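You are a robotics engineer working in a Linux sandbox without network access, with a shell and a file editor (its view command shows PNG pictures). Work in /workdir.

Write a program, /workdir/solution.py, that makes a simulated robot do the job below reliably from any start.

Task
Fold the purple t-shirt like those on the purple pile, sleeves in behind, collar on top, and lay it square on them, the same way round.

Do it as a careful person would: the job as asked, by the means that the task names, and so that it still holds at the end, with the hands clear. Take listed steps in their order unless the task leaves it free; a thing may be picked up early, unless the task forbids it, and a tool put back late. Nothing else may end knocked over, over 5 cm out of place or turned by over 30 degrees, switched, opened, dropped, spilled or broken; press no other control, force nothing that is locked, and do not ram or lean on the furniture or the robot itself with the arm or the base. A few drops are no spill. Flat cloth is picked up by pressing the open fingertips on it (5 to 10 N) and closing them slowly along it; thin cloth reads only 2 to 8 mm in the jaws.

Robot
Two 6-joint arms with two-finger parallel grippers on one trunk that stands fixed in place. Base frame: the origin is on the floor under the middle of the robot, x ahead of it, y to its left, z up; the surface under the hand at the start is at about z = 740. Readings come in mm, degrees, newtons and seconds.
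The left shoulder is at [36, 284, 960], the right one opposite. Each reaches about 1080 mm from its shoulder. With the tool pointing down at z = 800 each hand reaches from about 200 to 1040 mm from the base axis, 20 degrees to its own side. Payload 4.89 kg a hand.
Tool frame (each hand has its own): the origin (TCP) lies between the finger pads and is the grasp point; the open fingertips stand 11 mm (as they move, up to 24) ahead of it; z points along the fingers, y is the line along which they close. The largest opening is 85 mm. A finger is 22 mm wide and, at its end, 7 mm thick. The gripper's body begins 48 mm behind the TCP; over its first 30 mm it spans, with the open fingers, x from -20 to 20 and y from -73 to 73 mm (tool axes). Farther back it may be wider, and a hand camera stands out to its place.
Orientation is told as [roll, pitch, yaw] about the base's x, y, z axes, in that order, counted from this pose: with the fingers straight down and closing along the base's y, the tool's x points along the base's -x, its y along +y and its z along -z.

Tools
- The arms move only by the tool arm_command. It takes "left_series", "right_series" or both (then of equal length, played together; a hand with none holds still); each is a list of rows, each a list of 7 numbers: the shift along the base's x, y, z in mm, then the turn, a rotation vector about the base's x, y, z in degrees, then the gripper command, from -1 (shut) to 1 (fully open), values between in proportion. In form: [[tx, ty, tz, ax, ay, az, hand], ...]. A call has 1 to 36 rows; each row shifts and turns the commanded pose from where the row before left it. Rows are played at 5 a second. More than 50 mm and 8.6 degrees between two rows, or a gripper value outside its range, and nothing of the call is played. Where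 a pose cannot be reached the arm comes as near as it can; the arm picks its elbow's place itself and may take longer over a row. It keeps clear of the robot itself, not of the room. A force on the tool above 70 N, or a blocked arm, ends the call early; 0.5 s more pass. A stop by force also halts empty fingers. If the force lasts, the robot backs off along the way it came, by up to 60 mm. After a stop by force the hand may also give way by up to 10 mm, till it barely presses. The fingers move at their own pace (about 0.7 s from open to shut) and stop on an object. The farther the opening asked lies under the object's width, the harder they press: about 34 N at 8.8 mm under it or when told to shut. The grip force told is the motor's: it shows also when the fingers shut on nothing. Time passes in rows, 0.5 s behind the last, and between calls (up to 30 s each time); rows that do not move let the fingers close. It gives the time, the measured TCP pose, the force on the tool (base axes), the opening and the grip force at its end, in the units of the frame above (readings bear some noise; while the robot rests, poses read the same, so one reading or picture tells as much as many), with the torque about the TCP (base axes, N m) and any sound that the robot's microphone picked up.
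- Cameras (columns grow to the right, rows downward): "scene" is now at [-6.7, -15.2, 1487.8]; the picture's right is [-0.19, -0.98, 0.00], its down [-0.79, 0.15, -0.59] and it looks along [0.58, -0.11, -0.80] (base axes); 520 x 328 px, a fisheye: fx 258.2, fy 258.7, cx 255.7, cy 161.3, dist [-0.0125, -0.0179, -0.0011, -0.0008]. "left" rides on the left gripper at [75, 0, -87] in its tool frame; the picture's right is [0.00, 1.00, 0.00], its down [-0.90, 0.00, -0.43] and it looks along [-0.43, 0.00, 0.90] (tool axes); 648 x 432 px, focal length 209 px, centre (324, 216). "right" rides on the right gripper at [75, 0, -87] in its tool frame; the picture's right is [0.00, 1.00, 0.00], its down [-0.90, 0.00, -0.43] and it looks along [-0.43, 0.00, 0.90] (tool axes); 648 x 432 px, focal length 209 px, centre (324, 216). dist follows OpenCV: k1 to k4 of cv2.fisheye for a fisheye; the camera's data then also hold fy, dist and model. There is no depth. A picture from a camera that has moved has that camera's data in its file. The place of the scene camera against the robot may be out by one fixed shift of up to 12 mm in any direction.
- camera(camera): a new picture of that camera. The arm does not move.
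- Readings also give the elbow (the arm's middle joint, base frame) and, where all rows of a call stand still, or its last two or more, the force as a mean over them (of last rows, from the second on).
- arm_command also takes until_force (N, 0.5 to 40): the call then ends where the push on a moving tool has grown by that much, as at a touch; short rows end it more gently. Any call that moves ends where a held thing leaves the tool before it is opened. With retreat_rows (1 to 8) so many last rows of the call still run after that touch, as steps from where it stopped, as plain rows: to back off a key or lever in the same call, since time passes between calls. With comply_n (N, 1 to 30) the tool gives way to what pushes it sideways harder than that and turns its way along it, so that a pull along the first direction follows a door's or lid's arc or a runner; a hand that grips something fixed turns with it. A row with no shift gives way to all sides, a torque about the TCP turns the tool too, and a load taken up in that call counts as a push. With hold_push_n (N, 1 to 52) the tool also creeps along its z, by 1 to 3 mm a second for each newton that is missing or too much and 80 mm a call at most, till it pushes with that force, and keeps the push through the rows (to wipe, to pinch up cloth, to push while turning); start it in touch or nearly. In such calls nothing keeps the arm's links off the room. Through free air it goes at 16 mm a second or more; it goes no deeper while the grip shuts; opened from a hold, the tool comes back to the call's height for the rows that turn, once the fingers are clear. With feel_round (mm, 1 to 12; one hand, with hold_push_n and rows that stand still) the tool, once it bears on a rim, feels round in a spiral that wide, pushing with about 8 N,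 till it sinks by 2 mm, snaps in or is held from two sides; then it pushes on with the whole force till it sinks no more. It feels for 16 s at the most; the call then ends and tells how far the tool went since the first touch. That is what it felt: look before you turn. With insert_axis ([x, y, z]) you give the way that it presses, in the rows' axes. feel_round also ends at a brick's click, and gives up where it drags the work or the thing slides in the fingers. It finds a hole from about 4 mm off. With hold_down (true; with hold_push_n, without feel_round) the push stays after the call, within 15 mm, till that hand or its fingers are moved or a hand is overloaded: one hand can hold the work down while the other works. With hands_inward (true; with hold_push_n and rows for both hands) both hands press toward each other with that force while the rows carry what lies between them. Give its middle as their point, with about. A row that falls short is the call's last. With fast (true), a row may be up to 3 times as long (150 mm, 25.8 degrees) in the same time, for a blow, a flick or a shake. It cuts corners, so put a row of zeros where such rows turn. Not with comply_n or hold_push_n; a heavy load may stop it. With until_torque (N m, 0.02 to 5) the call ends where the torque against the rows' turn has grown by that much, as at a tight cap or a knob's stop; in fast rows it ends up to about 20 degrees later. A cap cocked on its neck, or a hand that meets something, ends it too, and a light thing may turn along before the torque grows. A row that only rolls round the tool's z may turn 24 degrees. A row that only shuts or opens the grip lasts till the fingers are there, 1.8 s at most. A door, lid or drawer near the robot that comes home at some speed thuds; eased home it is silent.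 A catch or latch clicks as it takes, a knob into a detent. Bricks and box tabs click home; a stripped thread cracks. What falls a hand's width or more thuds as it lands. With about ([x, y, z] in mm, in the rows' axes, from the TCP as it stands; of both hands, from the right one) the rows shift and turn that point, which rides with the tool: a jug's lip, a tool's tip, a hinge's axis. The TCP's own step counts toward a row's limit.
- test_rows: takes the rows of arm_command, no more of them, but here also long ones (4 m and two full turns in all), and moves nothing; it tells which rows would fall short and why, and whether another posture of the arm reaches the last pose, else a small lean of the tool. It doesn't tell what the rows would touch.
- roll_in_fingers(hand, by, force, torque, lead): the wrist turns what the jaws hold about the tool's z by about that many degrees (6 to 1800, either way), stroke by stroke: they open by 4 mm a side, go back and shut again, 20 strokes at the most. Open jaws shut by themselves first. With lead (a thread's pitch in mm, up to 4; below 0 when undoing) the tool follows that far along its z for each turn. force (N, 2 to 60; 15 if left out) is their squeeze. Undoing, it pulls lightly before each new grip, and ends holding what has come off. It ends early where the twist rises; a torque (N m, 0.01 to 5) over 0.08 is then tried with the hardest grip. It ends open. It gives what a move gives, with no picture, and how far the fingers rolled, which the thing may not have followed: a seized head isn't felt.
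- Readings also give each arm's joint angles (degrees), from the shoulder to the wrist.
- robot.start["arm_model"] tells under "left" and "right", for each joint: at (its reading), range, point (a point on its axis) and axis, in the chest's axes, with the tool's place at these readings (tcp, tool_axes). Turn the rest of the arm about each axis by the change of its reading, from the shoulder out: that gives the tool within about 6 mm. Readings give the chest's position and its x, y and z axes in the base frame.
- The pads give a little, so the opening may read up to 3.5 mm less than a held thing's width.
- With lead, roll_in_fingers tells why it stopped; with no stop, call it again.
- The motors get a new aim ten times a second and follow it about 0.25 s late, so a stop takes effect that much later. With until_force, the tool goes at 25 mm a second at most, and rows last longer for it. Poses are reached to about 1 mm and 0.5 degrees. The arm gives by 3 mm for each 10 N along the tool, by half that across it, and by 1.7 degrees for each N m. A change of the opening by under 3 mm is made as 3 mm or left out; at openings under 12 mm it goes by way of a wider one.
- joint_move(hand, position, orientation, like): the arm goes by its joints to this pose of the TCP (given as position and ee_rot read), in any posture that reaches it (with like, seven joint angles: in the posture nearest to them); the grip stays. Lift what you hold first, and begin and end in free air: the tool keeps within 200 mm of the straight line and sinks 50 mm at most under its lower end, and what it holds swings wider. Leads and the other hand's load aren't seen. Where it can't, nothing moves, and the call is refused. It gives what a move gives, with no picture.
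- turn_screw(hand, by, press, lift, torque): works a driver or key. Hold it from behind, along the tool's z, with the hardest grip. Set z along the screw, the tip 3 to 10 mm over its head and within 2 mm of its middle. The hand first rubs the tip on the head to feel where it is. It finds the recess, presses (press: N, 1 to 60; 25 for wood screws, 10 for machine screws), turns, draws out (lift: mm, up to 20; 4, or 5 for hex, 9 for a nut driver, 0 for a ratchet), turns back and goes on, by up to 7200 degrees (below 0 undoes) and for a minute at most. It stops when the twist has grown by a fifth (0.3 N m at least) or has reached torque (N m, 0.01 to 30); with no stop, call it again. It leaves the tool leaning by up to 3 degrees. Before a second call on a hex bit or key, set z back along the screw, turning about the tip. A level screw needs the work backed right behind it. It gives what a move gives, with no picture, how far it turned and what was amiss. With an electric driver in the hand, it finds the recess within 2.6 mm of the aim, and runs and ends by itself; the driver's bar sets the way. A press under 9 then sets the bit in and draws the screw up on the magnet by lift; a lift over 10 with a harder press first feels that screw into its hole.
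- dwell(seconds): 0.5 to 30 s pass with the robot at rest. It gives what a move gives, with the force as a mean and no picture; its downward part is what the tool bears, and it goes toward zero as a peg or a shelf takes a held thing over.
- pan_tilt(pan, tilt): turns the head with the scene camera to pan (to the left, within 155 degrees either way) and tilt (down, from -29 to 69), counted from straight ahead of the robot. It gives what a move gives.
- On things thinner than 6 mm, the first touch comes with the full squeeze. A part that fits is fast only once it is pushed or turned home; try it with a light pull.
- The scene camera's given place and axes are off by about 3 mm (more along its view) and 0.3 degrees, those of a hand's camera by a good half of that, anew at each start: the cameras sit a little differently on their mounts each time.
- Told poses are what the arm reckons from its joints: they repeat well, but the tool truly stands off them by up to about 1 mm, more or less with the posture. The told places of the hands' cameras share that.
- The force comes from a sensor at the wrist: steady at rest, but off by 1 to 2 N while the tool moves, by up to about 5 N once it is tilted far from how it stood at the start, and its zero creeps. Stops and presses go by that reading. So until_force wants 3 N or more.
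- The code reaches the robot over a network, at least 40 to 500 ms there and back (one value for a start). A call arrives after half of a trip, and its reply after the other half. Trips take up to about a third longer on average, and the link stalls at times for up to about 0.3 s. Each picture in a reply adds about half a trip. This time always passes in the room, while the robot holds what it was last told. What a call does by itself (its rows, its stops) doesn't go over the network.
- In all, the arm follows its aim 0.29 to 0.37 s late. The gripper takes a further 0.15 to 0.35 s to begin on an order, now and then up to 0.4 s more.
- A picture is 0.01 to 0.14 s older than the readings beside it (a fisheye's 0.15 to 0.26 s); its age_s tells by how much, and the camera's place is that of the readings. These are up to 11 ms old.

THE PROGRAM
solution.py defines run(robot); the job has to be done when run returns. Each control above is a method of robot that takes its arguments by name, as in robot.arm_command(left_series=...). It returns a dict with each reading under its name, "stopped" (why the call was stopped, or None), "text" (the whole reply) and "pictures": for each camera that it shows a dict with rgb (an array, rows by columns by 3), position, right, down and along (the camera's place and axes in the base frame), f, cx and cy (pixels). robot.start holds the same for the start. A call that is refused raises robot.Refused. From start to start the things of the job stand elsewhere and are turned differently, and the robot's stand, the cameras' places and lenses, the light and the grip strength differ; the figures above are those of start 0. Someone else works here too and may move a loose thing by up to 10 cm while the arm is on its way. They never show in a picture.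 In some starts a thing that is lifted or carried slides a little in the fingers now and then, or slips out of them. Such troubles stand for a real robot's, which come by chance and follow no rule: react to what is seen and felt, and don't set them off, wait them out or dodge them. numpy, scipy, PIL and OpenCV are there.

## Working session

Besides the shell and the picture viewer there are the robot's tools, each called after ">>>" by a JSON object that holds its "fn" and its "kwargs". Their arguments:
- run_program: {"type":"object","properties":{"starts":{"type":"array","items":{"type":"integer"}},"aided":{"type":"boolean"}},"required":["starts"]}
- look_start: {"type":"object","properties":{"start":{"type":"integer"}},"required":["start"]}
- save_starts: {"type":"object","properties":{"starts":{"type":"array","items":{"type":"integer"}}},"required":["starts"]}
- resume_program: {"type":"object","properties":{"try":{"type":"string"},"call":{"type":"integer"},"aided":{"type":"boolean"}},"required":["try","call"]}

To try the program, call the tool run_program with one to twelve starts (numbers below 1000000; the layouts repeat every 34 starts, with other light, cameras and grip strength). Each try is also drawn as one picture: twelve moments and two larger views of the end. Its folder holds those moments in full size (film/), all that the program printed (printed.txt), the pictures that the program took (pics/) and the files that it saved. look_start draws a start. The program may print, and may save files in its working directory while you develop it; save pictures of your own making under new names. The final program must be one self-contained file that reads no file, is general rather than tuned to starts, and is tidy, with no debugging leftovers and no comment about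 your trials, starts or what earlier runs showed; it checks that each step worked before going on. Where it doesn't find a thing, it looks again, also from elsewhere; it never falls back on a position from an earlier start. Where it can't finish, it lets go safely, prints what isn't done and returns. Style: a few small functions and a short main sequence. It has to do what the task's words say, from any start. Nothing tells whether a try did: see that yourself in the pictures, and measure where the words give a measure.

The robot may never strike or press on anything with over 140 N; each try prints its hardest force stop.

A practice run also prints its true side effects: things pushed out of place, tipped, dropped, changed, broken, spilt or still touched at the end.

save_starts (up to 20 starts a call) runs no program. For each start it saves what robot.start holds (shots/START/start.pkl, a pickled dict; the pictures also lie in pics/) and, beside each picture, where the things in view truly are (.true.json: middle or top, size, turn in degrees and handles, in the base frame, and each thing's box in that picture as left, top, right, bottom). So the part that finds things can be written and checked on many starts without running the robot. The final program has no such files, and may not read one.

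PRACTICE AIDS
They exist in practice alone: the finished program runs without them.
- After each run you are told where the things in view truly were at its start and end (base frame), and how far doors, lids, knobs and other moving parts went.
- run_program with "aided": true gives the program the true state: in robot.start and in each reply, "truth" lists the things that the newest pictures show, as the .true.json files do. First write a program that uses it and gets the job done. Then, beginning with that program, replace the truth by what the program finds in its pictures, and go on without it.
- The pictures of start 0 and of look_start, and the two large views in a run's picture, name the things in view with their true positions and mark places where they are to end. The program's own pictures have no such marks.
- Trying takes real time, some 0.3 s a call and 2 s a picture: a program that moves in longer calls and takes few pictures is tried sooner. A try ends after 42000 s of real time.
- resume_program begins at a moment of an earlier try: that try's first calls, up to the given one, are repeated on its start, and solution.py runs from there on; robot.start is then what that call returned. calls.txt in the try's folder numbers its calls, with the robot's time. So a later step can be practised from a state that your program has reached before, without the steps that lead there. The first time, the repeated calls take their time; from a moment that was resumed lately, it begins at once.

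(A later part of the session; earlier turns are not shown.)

View /tmp/m.png

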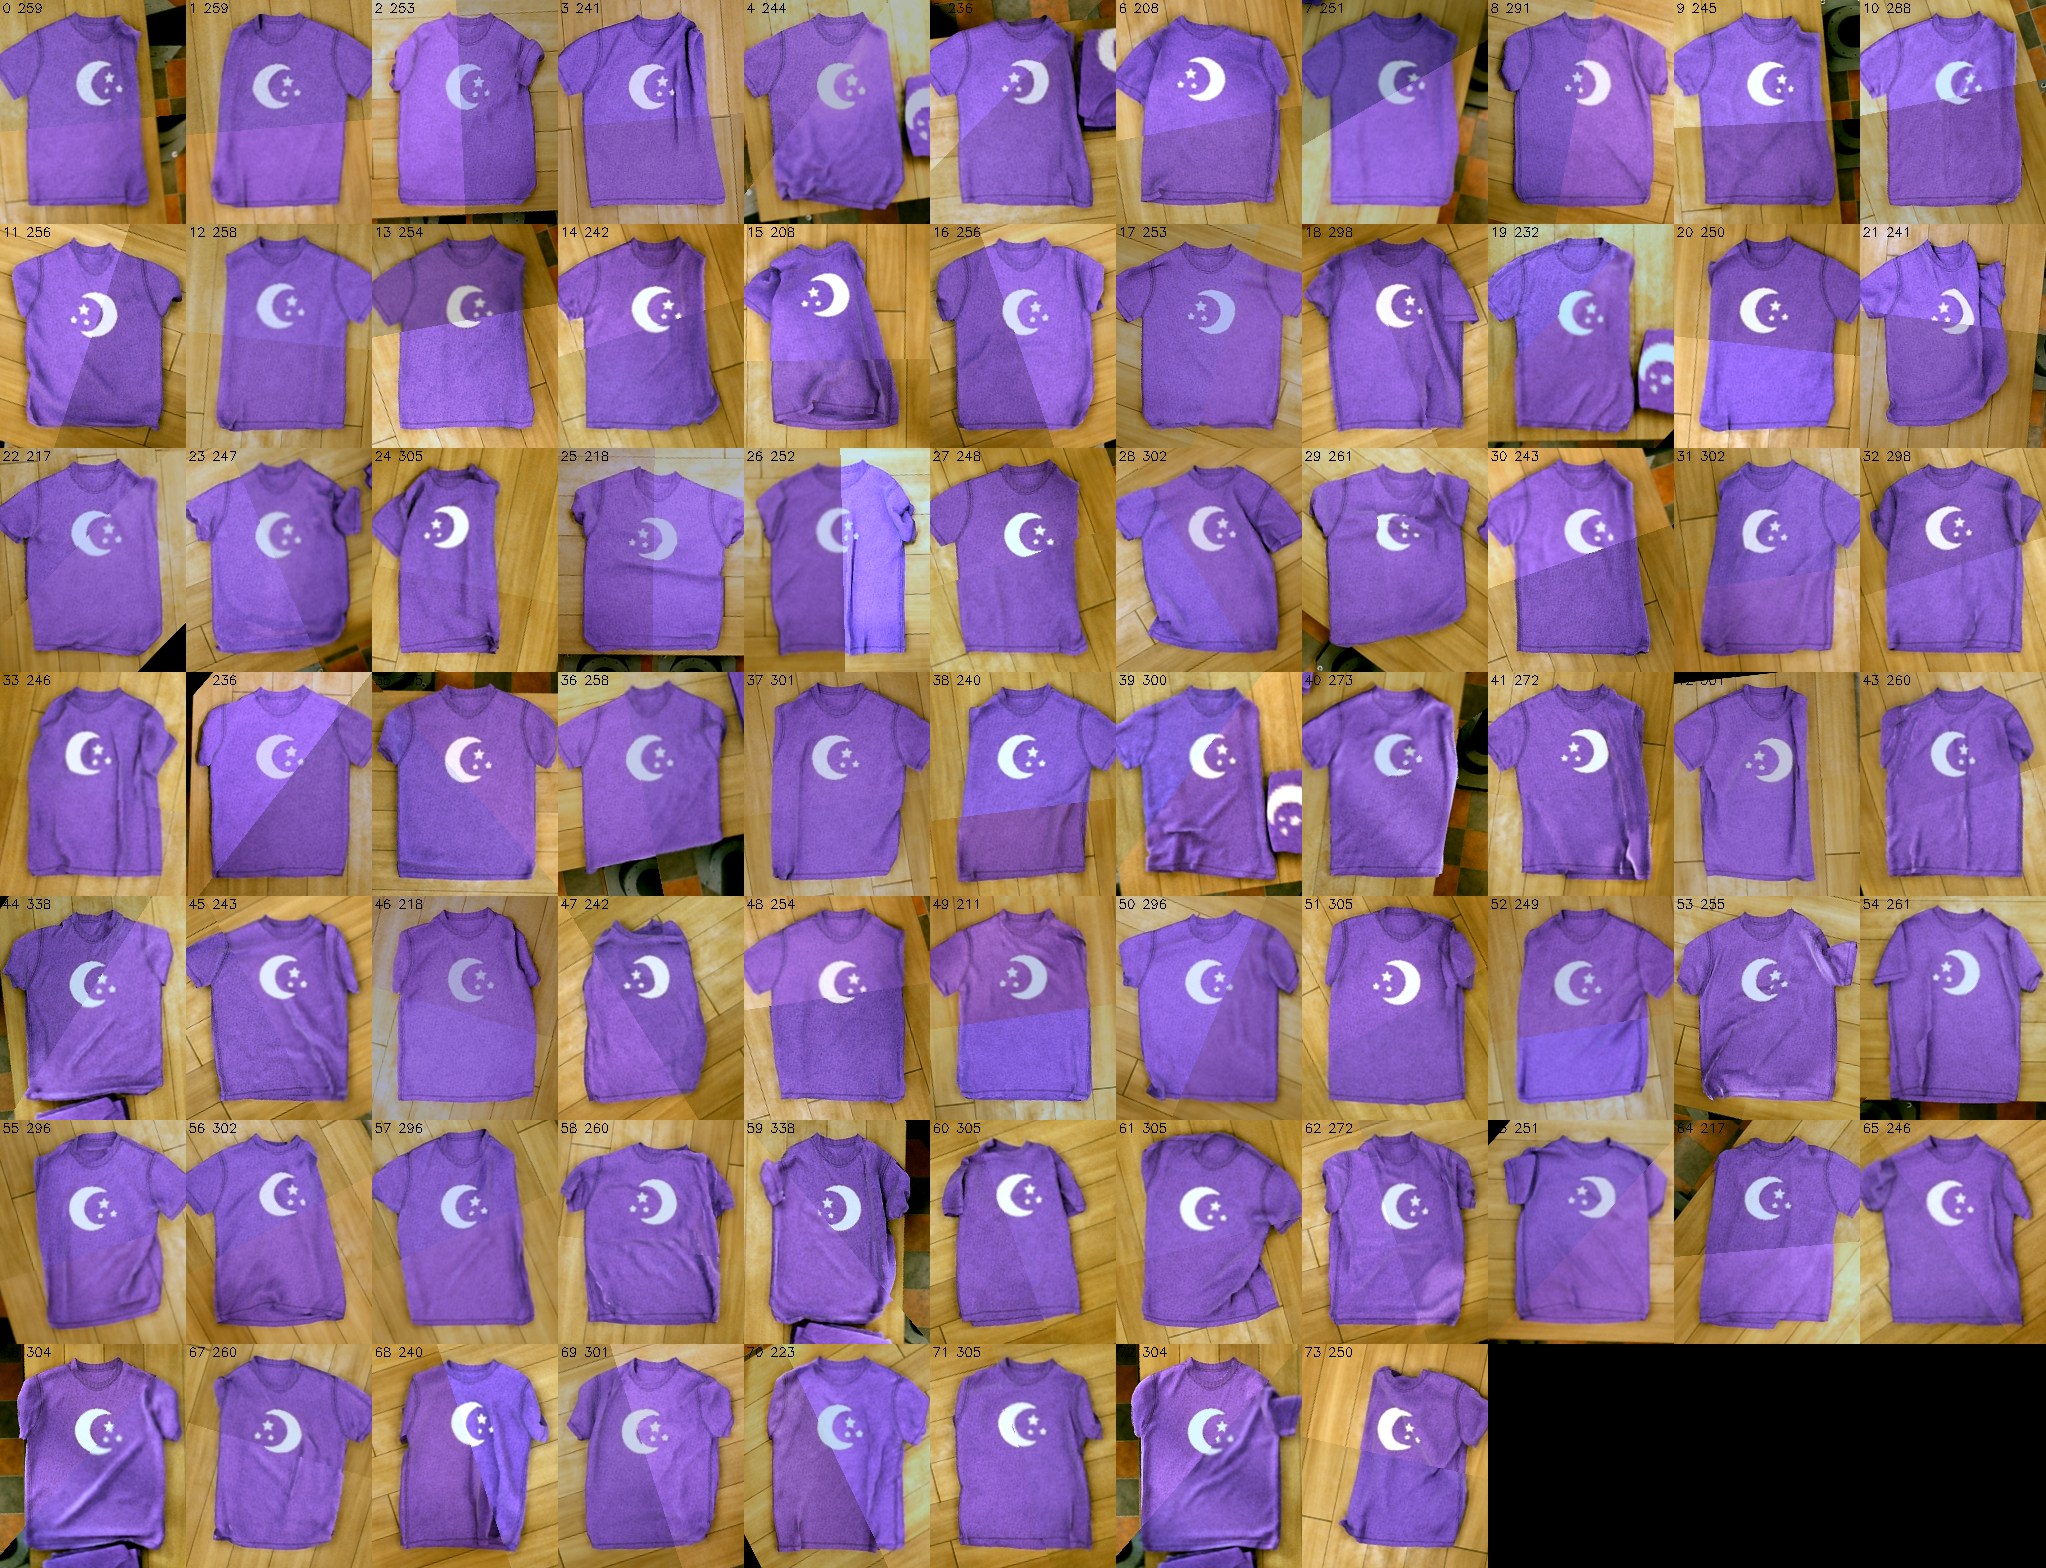

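```bash
cd /workdir && wc -l src/* && cat dev/mk.py && cat dev/tail.py
```

```text
  100 src/a_head.py
  148 src/b_see.py
  166 src/c_shirt.py
  186 src/d_arms.py
  189 src/e_plan.py
  167 src/f_steps.py
  134 src/g_spread.py
  170 src/h_fold.py
  140 src/i_pile.py
   78 src/j_main.py
 1478 total
import sys,glob,os,re
def source(tail=None,only=None):
    s=''.join(open(f).read() for f in sorted(glob.glob('/workdir/src/*.py')) if not only or os.path.basename(f)[0] in only)
    return s+(open(tail).read() if tail else '')
def final():
    s=''.join(l for l in source().splitlines(True) if not re.match(r'\s*say\(',l))
    return s.replace('except Trouble as trouble:','except Trouble:')
def module(tail=None,only=None,src=None):
    import types,linecache
    m=types.ModuleType('sol'); src=src or source(tail,only); name='<sol %s %s %d>'%(tail,only,len(src)); linecache.cache[name]=(len(src),None,src.splitlines(True),name); exec(compile(src,name,'exec'),m.__dict__); return m
if __name__=='__main__':
    s=source(sys.argv[1]) if len(sys.argv)>1 else final()
    compile(s,'solution.py','exec'); open('/workdir/solution.py','w').write(s)


import os, time
V = dict(cap=6300, redo=5200, peek=1)
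T0 = [None]
def late(limit): return T0[0] is not None and time.time() - T0[0] > limit
OUT = [None]
def say(*a):
    if OUT[0]: print('==', *a, file=OUT[0], flush=True)
class Log:
    def __init__(s,r):
        s.r=r; s.start=r.start; s.Refused=r.Refused; s.t0=time.time(); s.n=0; s.last=None; s.note(r.start,'start')
    def note(s,o,tag):
        T=[t for t in o.get('truth') or [] if t['name']=='purple t-shirt']; P=[t for t in o.get('truth') or [] if t['name'].startswith('folded')]
        f=lambda v:' '.join('%.0f'%x for x in v); p=lambda *a:print(*a,file=OUT[0],flush=True)
        if 'clock' not in o: p('#%d %s'%(s.n,tag)); return o
        p('#%d %s t=%.1f real=%.0f'%(s.n,tag,o['clock'],time.time()-s.t0),*['%s(%s|%s|F %s|o %.1f)'%(h[0],f(o[h+'_position']),f(o[h+'_ee_rot']),f(o[h+'_contact_force']),o[h+'_opening']) for h in HANDS],(o['stopped'] or '')[:120])
        for line in o.get('text','').split('\n'):
            if 'short' in line or 'could not' in line or 'sound' in line: p('     !',line[:200])
        if T:
            t=' '.join(['     T',' | '.join(f(c) for c in T[0].get('own_corners',[])),'N',f(T[0].get('neck',[])),str({k:v for k,v in T[0].items() if k not in('name','own_corners','neck','box')})])
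            if t!=s.last: p(t)
            s.last=t
        if P and tag.startswith(('start','camera s')): p('     P',[(q['centre'],q['yaw']+90) for q in P])
        return o
    def __getattr__(s,k):
        def call(**kw):
            s.n+=1
            return s.note(getattr(s.r,k)(**kw),k[:6]+' '+(kw.get('camera') or ''))
        return call
run_plain = run
def peek(arms):
    if OUT[0] and V['peek']: arms.picture('scene'); say('peek')
_fold_line, _finish, _pat_down = fold_line, finish_and_stack, pat_down
def fold_line(*a):
    line = _fold_line(*a)
    if late(V['cap'] + 900 * bool(line)): raise GiveUp('dev cap')
    return line
def finish_and_stack(arms, bench, *a):
    done = _finish(arms, bench, *a)
    if not done and late(V['cap']): raise GiveUp('dev cap, faults')
    return done and (late(V['redo']) or T0[0] is None)
def pat_down(arms, pile, lengthwise):
    if lengthwise > 0: peek(arms)
    _pat_down(arms, pile, lengthwise)
def run(robot):
    OUT[0] = open('log.txt', 'w'); np.set_printoptions(suppress=True, precision=1, linewidth=200, legacy='1.25'); T0[0] = time.time()
    say(V); log = Log(robot)
    run_plain(log)
    log.camera(camera='scene'); say('FINAL')
```

```bash
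cd /workdir && cat src/a_head.py src/b_see.py src/c_shirt.py
```

```text
"""Spreads out the crumpled t-shirt, folds it like those on the pile and lays it square on them.

The shirt is hung up and laid out until it lies flat and face up. Then both sides are folded on to its back, it is
folded in half, and it is taken to the pile. Each result is looked at; after a bad one the shirt is spread out anew.
Lengths are in mm and angles in degrees, in the robot's base frame; a spot is a point of the table's plane.
"""
import itertools
from collections import namedtuple

import cv2
import numpy as np
from scipy import ndimage
from scipy.optimize import least_squares
from scipy.spatial import cKDTree
from scipy.spatial.transform import Rotation

HANDS = ("left", "right")
TABLE_Z = 740.0
PILE_HEIGHT = 41.0
PILE_SIZE = (244.0, 215.0)      # length and width of the pile over all
FOLDED_SIZE = (215.0, 200.0)    # of its top shirt without the collar, as a camera sees it
FOLDED_PRINT = (-62.0, 20.0)    # where the print lies on that shirt
PACKET_SIZE = (230.0, 207.0)    # of the shirt when it has just been folded
PATIENCE = 1400.0               # seconds after which no new attempt is begun


class Trouble(Exception):
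    """A step has failed; the shirt has to be put down and looked at again."""


class Missed(Trouble):
    """A pinch has caught nothing, and the shirt lies as it did."""


class GiveUp(Exception):
    """The job cannot be finished."""


# ---------------------------------------------------------------- plane geometry

def unit(v):
    return np.asarray(v, float) / (np.linalg.norm(v, axis=-1, keepdims=True) + 1e-9)


def distance(a, b):
    return np.linalg.norm(np.subtract(a, b), axis=-1)


def along(degrees):
    return np.array([np.cos(np.radians(degrees)), np.sin(np.radians(degrees))])


def bearing(v):
    return np.degrees(np.arctan2(v[1], v[0]))


def across(v):
    """The vector turned a quarter to the left."""
    return np.asarray(v)[..., ::-1] * (-1, 1)


def wrap(degrees, period=360.0):
    return (degrees + period / 2) % period - period / 2


class Box(namedtuple("Box", "centre heading length width", defaults=(0, 0))):
    """A rectangle in the plane, or just a frame. Its own coordinates run along the heading and to the left of it."""

    def axes(self):
        return np.array([along(self.heading), along(self.heading + 90)])

    def place(self, own):
        return self.centre + np.asarray(own, float) @ self.axes()

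    def own(self, points):
        return (np.asarray(points, float)[..., :2] - self.centre) @ self.axes().T

    def moved(self, own):
        return self._replace(centre=self.place(own))

    def outside(self, points):
        """Signed distance of points from the outline, negative within."""
        over = np.abs(self.own(points)) - (self.length / 2, self.width / 2)
        return np.linalg.norm(np.maximum(over, 0), axis=-1) + np.minimum(over.max(-1), 0)

    def corners(self):
        return self.place(np.array([[1, 1], [1, -1], [-1, -1], [-1, 1]]) * (self.length / 2, self.width / 2))


def box_round(points):
    """The smallest rectangle round the points, headed along its longer side."""
    centre, (a, b), angle = cv2.minAreaRect(np.asarray(points, np.float32))
    return Box(np.array(centre), angle + (0 if a >= b else 90), max(a, b), min(a, b))


def snug(box, outline):
    """The rectangle near the box whose sides follow the outline best, whatever sticks out here and there."""
    numbers = least_squares(lambda p: Box(p[:2], *p[2:]).outside(outline), [*box.centre, *box[1:]],
                            loss="cauchy", f_scale=5).x
    return Box(numbers[:2], *numbers[2:])


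# ---------------------------------------------------------------- pictures

def project(picture, points):
    """Pixels of base-frame points; those out of view land far outside the picture."""
    axes = np.array([picture["right"], picture["down"], picture["along"]], np.float32)
    x, y, z = np.moveaxis((points - np.asarray(picture["position"], np.float32)) @ axes.T, -1, 0)
    if picture.get("model") == "fisheye":
        radius = np.hypot(x, y) + 1e-6
        angle = np.arctan2(radius, z)
        scale = angle * np.polyval([*picture["dist"][::-1], 1.0], angle ** 2) / radius
        scale = np.where(angle < 1.0, scale, 1e4)
    else:
        scale = np.where(z > 1, 1 / np.maximum(z, 1), 1e4)
    u = picture["cx"] + picture["f"] * x * scale
    v = picture["cy"] + picture.get("fy", picture["f"]) * y * scale
    return np.stack([u - 0.5, v - 0.5], -1).astype(np.float32)


def sample(picture, points):
    """The picture's colours at a sheet of base-frame points; what is out of view is black."""
    pixels = project(picture, points.astype(np.float32))
    return cv2.remap(np.ascontiguousarray(picture["rgb"]), pixels, None, cv2.INTER_LINEAR)


def colours(rgb):
    """Redness, yellowness and brightness as logarithms; the first two hardly change with the light."""
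    red, green, blue = np.moveaxis(np.log(rgb.astype(np.float32) + 6), -1, 0)
    return red - green, green - blue, green


def is_purple(rgb):
    redness, yellowness, _ = colours(rgb)
    return (yellowness < -0.13) & (redness > 0.03) & (rgb[..., 2] > 22)


def is_pale(rgb, cloth, most_yellow=0.2):
    """Where the picture is nearly white, judged against the cloth in the same light."""
    redness, yellowness, brightness = colours(rgb)
    usual = np.median(brightness[cloth])
    return ((redness < np.median(redness[cloth]) - 0.15) & (yellowness < most_yellow)
            & (brightness > min(usual + 0.4, (usual + np.log(261)) / 2)))


def morph(mask, operation, radius):
    size = 2 * max(1, round(radius)) + 1
    disc = cv2.getStructuringElement(cv2.MORPH_ELLIPSE, (size, size))
    return cv2.morphologyEx(mask.astype(np.uint8), operation, disc) > 0


def blobs(mask, least):
    """The connected parts of a mask that have at least so many pixels, the largest first."""
    count, labels, stats, _ = cv2.connectedComponentsWithStats(mask.astype(np.uint8))
    order = sorted(range(1, count), key=lambda i: -stats[i, cv2.CC_STAT_AREA])
    return [labels == i for i in order if stats[i, cv2.CC_STAT_AREA] >= least]


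class Grid:
    """A level patch of the base frame as an image: columns run along x, rows along y."""

    def __init__(self, centre, half_size, step):
        self.step = step
        self.origin = np.asarray(centre, float) - half_size
        ticks = np.arange(0, 2 * half_size, step, dtype=np.float32)
        self.points = np.stack(np.meshgrid(ticks, ticks), -1) + self.origin.astype(np.float32)

    def level(self, z):
        return np.dstack([self.points, np.full(self.points.shape[:2], z, np.float32)])

    def view(self, picture, z):
        """The picture as it falls on the patch at that level."""
        return sample(picture, self.level(z))

    def outline(self, mask):
        contours, _ = cv2.findContours(mask.astype(np.uint8), cv2.RETR_EXTERNAL, cv2.CHAIN_APPROX_NONE)
        return max(contours, key=len)[:, 0] * self.step + self.origin

    def area(self, mask):
        return mask.sum() * self.step ** 2


def cloth_masks(rgb, step):
    """All the purple cloth in a top view, and the pale print on it."""
    purple = morph(is_purple(rgb), cv2.MORPH_OPEN, 1)
    if not purple.any():
        return purple, purple
    pale = morph(is_pale(rgb, purple) & ~purple & morph(purple, cv2.MORPH_CLOSE, 36 / step), cv2.MORPH_OPEN, 1)
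    return morph(purple | pale, cv2.MORPH_CLOSE, 1), pale


def crease_mask(rgb, plain):
    """Where the plain cloth in a top view is clearly lighter or darker than close by."""
    brightness = np.log(rgb.astype(np.float32).mean(-1) + 6)
    inner = morph(plain, cv2.MORPH_ERODE, 3).astype(np.float32)
    fine, coarse = (cv2.GaussianBlur(brightness * inner, (0, 0), blur) / (cv2.GaussianBlur(inner, (0, 0), blur) + 1e-6)
                    for blur in (1.2, 4))
    return (np.abs(fine - coarse) > 0.035) & (inner > 0)


def table_mask(grid, picture):
    """The shirts in a picture, and all that adjoins them and has the colour of the wood beside them."""
    rgb = cv2.GaussianBlur(grid.view(picture, TABLE_Z), (0, 0), 0.8)
    cloth = morph(is_purple(rgb), cv2.MORPH_OPEN, 3) & (distance(grid.points, 0) < 1200)
    beside = morph(cloth, cv2.MORPH_DILATE, 12) & ~morph(cloth, cv2.MORPH_DILATE, 4) & (rgb[..., 0] > 30)
    if beside.sum() < 200:
        return np.zeros_like(cloth)
    redness, yellowness, _ = colours(rgb)
    red, yellow = np.median(redness[beside]), np.median(yellowness[beside])
    wood = morph((np.abs(redness - red) < 0.09) & (np.abs(yellowness - yellow) < 0.3 * yellow), cv2.MORPH_OPEN, 4)
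    return sum((part for part in blobs(wood, 300) if (part & beside).any()), cloth)


def find_table(pictures):
    """The rectangle of the table's top, or None."""
    grid = Grid((900, 100), 1300, 6.0)
    parts = blobs(morph(np.any([table_mask(grid, picture) for picture in pictures], 0), cv2.MORPH_CLOSE, 4), 3000)
    if not parts:
        return None
    rough = box_round(grid.outline(morph(parts[0], cv2.MORPH_OPEN, 8)))
    ends = []
    for own in rough.own(grid.points[parts[0]]).T:
        counts, edges = np.histogram(own, np.arange(own.min(), own.max() + 12, 12))
        full = np.flatnonzero(counts > 0.45 * np.percentile(counts, 70))
        ends.append((edges[full[0]], edges[full[-1] + 1]))
    return Box(rough.place(np.mean(ends, 1)), rough.heading, *np.ptp(ends, axis=1))


def find_pile(picture, near, radius):
    """The top shirt of the pile, headed towards its collar: a purple rectangle with the print at one end; or None."""
    grid = Grid(near, radius + 200, 3.0 if radius < 300 else 5.0)
    cloth, pale = cloth_masks(grid.view(picture, TABLE_Z + PILE_HEIGHT), grid.step)
    found = []
    for mark in blobs(morph(pale, cv2.MORPH_CLOSE, 20 / grid.step), 2500 / grid.step ** 2):
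        middle = grid.points[mark & pale].mean(0)
        close = distance(grid.points, middle) < 260
        for heading in range(-180, 180, 5):
            box = Box(middle, heading, *FOLDED_SIZE).moved(np.negative(FOLDED_PRINT))
            gaps = box.outside(grid.points[close])
            score = cloth[close][gaps < 0].mean() - cloth[close][(gaps > 10) & (gaps < 40)].mean()
            if score > 0.6 and distance(box.centre, near) < radius:
                found.append((score, box, mark))
    if not found:
        return None
    _, box, mark = max(found, key=lambda entry: entry[0])
    outline = grid.outline(max(blobs(cloth, 1), key=lambda part: (part & mark).sum()))
    box = snug(box, outline[np.abs(box.outside(outline)) < 45])
    return box if np.abs(np.subtract(box[2:], FOLDED_SIZE)).max() < 50 else None


# ---------------------------------------------------------------- the shirt's shape

# The flat shirt, from the middle of its hem: along towards the collar, and to the side.
HEM_CORNER, ARMPIT, CUFF, SLEEVE_TIP, SLEEVE_TOP = (0, 166), (272, 167), (263, 208), (356, 260), (403, 197)
SHOULDER, NECK_SIDE, COLLAR_TIP, NAPE = (439, 135), (463, 72), (474, 54), (460, 0)
HALF_PATTERN = np.array([(0, 0), HEM_CORNER, ARMPIT, CUFF, SLEEVE_TIP, SLEEVE_TOP, SHOULDER, NECK_SIDE, COLLAR_TIP,
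                         NAPE], float)
# The print is a crescent: a disc less a cut-out, each given by its middle and its radius.
MOON, MOON_RADIUS, CUT, CUT_RADIUS = np.array([300.0, 0.0]), 56.0, np.array([300.0, -26.0]), 45.0
SPACING = 6.0

# A pinch: where, along which line, how far open, and by how many degrees the outer finger is held lower.
Grip = namedtuple("Grip", "spot inward opening dip", defaults=(40.0, 0.0))


def scoop(point, inward, opening, dip=0.0):
    """A pinch with one finger just off the edge, which takes all the layers there."""
    return Grip(point + (opening / 2 - 4) * inward, inward, opening, dip)


def bite(opening):
    """How far from the edge the jaws hold the cloth after such a pinch."""
    return 0.75 * opening - 9


def resample(polygon):
    """Evenly spaced points round a polygon, anticlockwise, and the outward normals there."""
    if cv2.contourArea(np.float32(polygon), True) < 0:
        polygon = polygon[::-1]
    closed = np.vstack([polygon, polygon[:1]])
    walked = np.append(0, np.cumsum(distance(closed[1:], closed[:-1])))
    points = np.stack([np.interp(np.arange(0, walked[-1], SPACING), walked, c) for c in closed.T], -1)
    return points, across(unit(np.roll(points, 2, 0) - np.roll(points, -2, 0)))


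PATTERN, PATTERN_NORMALS = resample(np.vstack([HALF_PATTERN, HALF_PATTERN[-2:0:-1] * (1, -1)]))


def stretch(start, end, side=1):
    """The part of the pattern's edge within a rectangle of its own coordinates."""
    corners = np.multiply([start, end], (1, side))
    return ((PATTERN >= corners.min(0)) & (PATTERN <= corners.max(0))).all(1)


WHOLE, NECK = stretch((-5, -300), (500, 300)), stretch((430, -130), (500, 130))


def chest_frame(grid, pale):
    """Where the flat shirt would lie, judged by its print alone; None if too little of that shows."""
    parts = blobs(pale, 2000 / grid.step ** 2)
    if not parts:
        return None
    edge = resample(grid.outline(parts[0]))[0]

    def frame_at(x, y, heading):
        return Box(np.array([x, y]), heading).moved(-MOON)

    def errors(numbers):
        own = frame_at(*numbers).own(edge)
        return np.maximum(distance(own, MOON) - MOON_RADIUS, CUT_RADIUS - distance(own, CUT)) + 1

    guesses = ([*(edge.mean(0) - 20 * along(heading + 90)), heading] for heading in range(0, 360, 45))
    best = min((least_squares(errors, guess, loss="cauchy", f_scale=3, max_nfev=25) for guess in guesses),
               key=lambda result: result.cost)
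    return frame_at(*best.x) if SPACING * np.sum(np.abs(best.fun) < 4) > 200 else None


class Sight:
    """The shirt as seen from above."""

    def __init__(self, grid, mask, pale, creased):
        self.points, self.creased = grid.points[mask], creased[mask]
        self.area, self.centre = grid.area(mask), self.points.mean(0)
        self.chest = chest_frame(grid, pale & mask)
        self.outline, self.normals = resample(ndimage.gaussian_filter1d(grid.outline(mask), 1.5, axis=0, mode="wrap"))
        self.tree = cKDTree(np.hstack([self.outline, 18 * self.normals]))

    def matches(self, frame):
        """For each point of the pattern laid at the frame: how well the outline follows it, and which point does."""
        gap, nearest = self.tree.query(np.hstack([frame.place(PATTERN), 18 * PATTERN_NORMALS @ frame.axes()]))
        return np.exp(-(gap / 11) ** 2), nearest

    def settle(self, frame, part=WHOLE, stiffness=0.5):
        """Nudges that part of the pattern on to the outline that it nearly follows; stiffness holds back its turn."""
        pivot = PATTERN[part].mean(0)
        for softness in (0.12, 0.12, 0.25, 0.25, 0.5, 0.5, 1, 1):
            quality, nearest = self.matches(frame)
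            placed, normals = frame.place(PATTERN), self.normals[nearest]
            levers = np.column_stack([normals, (across(placed - frame.place(pivot)) * normals).sum(1) / 300])
            weighted = levers.T * part * quality ** softness
            errors = ((self.outline[nearest] - placed) * normals).sum(1)
            change = np.linalg.solve(weighted @ levers + np.diag([0.5, 0.5, stiffness]), weighted @ errors)
            frame = Box(frame.place(pivot) + change[:2], frame.heading + np.degrees(change[2] / 300)).moved(-pivot)
        return frame

    def support(self, frame):
        """The length of outline that the pattern explains, less a share for the cloth that lies outside it."""
        quality, _ = self.matches(frame)
        polygon, probes = np.float32(PATTERN[::2]), frame.own(self.points[::97]).tolist()
        stray = np.mean([cv2.pointPolygonTest(polygon, probe, True) < -12 for probe in probes])
        return SPACING * quality.sum() - stray * self.area / 50

    def vote(self, heading):
        """How many points of the outline agree on one frame of that heading for the pattern, and that frame."""
        axes = Box(0, heading).axes()
        seen, known = np.nonzero(self.normals @ (PATTERN_NORMALS @ axes).T > 0.96)
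        offsets = self.outline[seen] - PATTERN[known] @ axes - self.centre
        votes, *edges = np.histogram2d(*offsets.T, bins=100, range=[(-600, 600)] * 2)
        votes = cv2.GaussianBlur(votes, (0, 0), 0.7)
        row, column = np.unravel_index(votes.argmax(), votes.shape)
        return votes.max(), Box(self.centre + (edges[0][row] + 6, edges[1][column] + 6), heading)

    def fit(self):
        """Where the flat pattern lies, judged by the print and by as much of the outline as shows."""
        if self.chest:
            guesses = [Box(self.chest.place(MOON), self.chest.heading + turn).moved(-MOON) for turn in (0, -7, 7)]
        else:
            guesses = [frame for _, frame in sorted(map(self.vote, range(0, 360, 5)), key=lambda vote: -vote[0])[:24]]
        return max(map(self.settle, guesses), key=self.support)

    def follows(self, frame, part):
        """The share of that part of the pattern's edge that shows in the outline."""
        return np.mean(self.matches(frame)[0][part] > 0.25)

    def creases(self, box):
        """The share of the cloth within the box that shows creases or edges."""
        return np.append(self.creased[box.outside(self.points) < 0], True).mean()

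    def nearest(self, point):
        return self.outline[distance(self.outline, point).argmin()]

    def grip(self, point, opening=40.0):
        """The pinch across the edge at a point of the outline."""
        return scoop(point, unit(self.points[distance(self.points, point) < 45].mean(0) - point), opening)

    def edge(self, frame, direction, offset):
        """How far the cloth reaches from the frame's origin in one of its directions, that far to the left of it."""
        own = Box(frame.centre, frame.heading + direction).own(self.points)
        return own[np.abs(own[:, 1] - offset) < 6, 0].max(initial=-1000)

    def box(self, heading, length, width):
        """The rectangle of a folded shirt that should have about this heading and size."""
        return snug(Box(self.centre, heading, length, width), self.outline)


def sight_of(pictures, bench, centre, height, on_pile=False, below_middle=22):
    """Joins hand-camera pictures, down to so many rows below their middle, into one view of the shirt, or None."""
    grid = Grid(centre, 560, 2.5)
    nearest = np.full(grid.points.shape[:2], np.inf)
    cloth, pale, creased = np.zeros((3,) + nearest.shape, bool)
    for picture in pictures:
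        column, row = np.moveaxis(project(picture, grid.level(TABLE_Z + height)), -1, 0)
        clear = (np.abs(column - picture["cx"]) < picture["cx"] - 2) & (row > 1) & (row < picture["cy"] + below_middle)
        eye = np.asarray(picture["position"])
        over_pile = eye[:2] + (grid.points - eye[:2]) * (1 - PILE_HEIGHT / (eye[2] - TABLE_Z))
        clear &= on_pile | (np.minimum(bench.pile.outside(over_pile), bench.pile.outside(grid.points)) > 28)
        from_eye = np.where(clear, distance(grid.points, eye[:2]), np.inf)
        better, nearest = from_eye < nearest, np.minimum(nearest, from_eye)
        rgb = grid.view(picture, TABLE_Z + height)
        its_cloth, its_print = cloth_masks(rgb, grid.step)
        its_creases = crease_mask(rgb, is_purple(rgb) & its_cloth & ~its_print)
        cloth[better], pale[better], creased[better] = its_cloth[better], its_print[better], its_creases[better]
    parts = blobs(cloth & (bench.table.outside(grid.points) < 25), 8000 / grid.step ** 2)
    return Sight(grid, ndimage.binary_fill_holes(parts[0]), pale, creased) if parts else None
```

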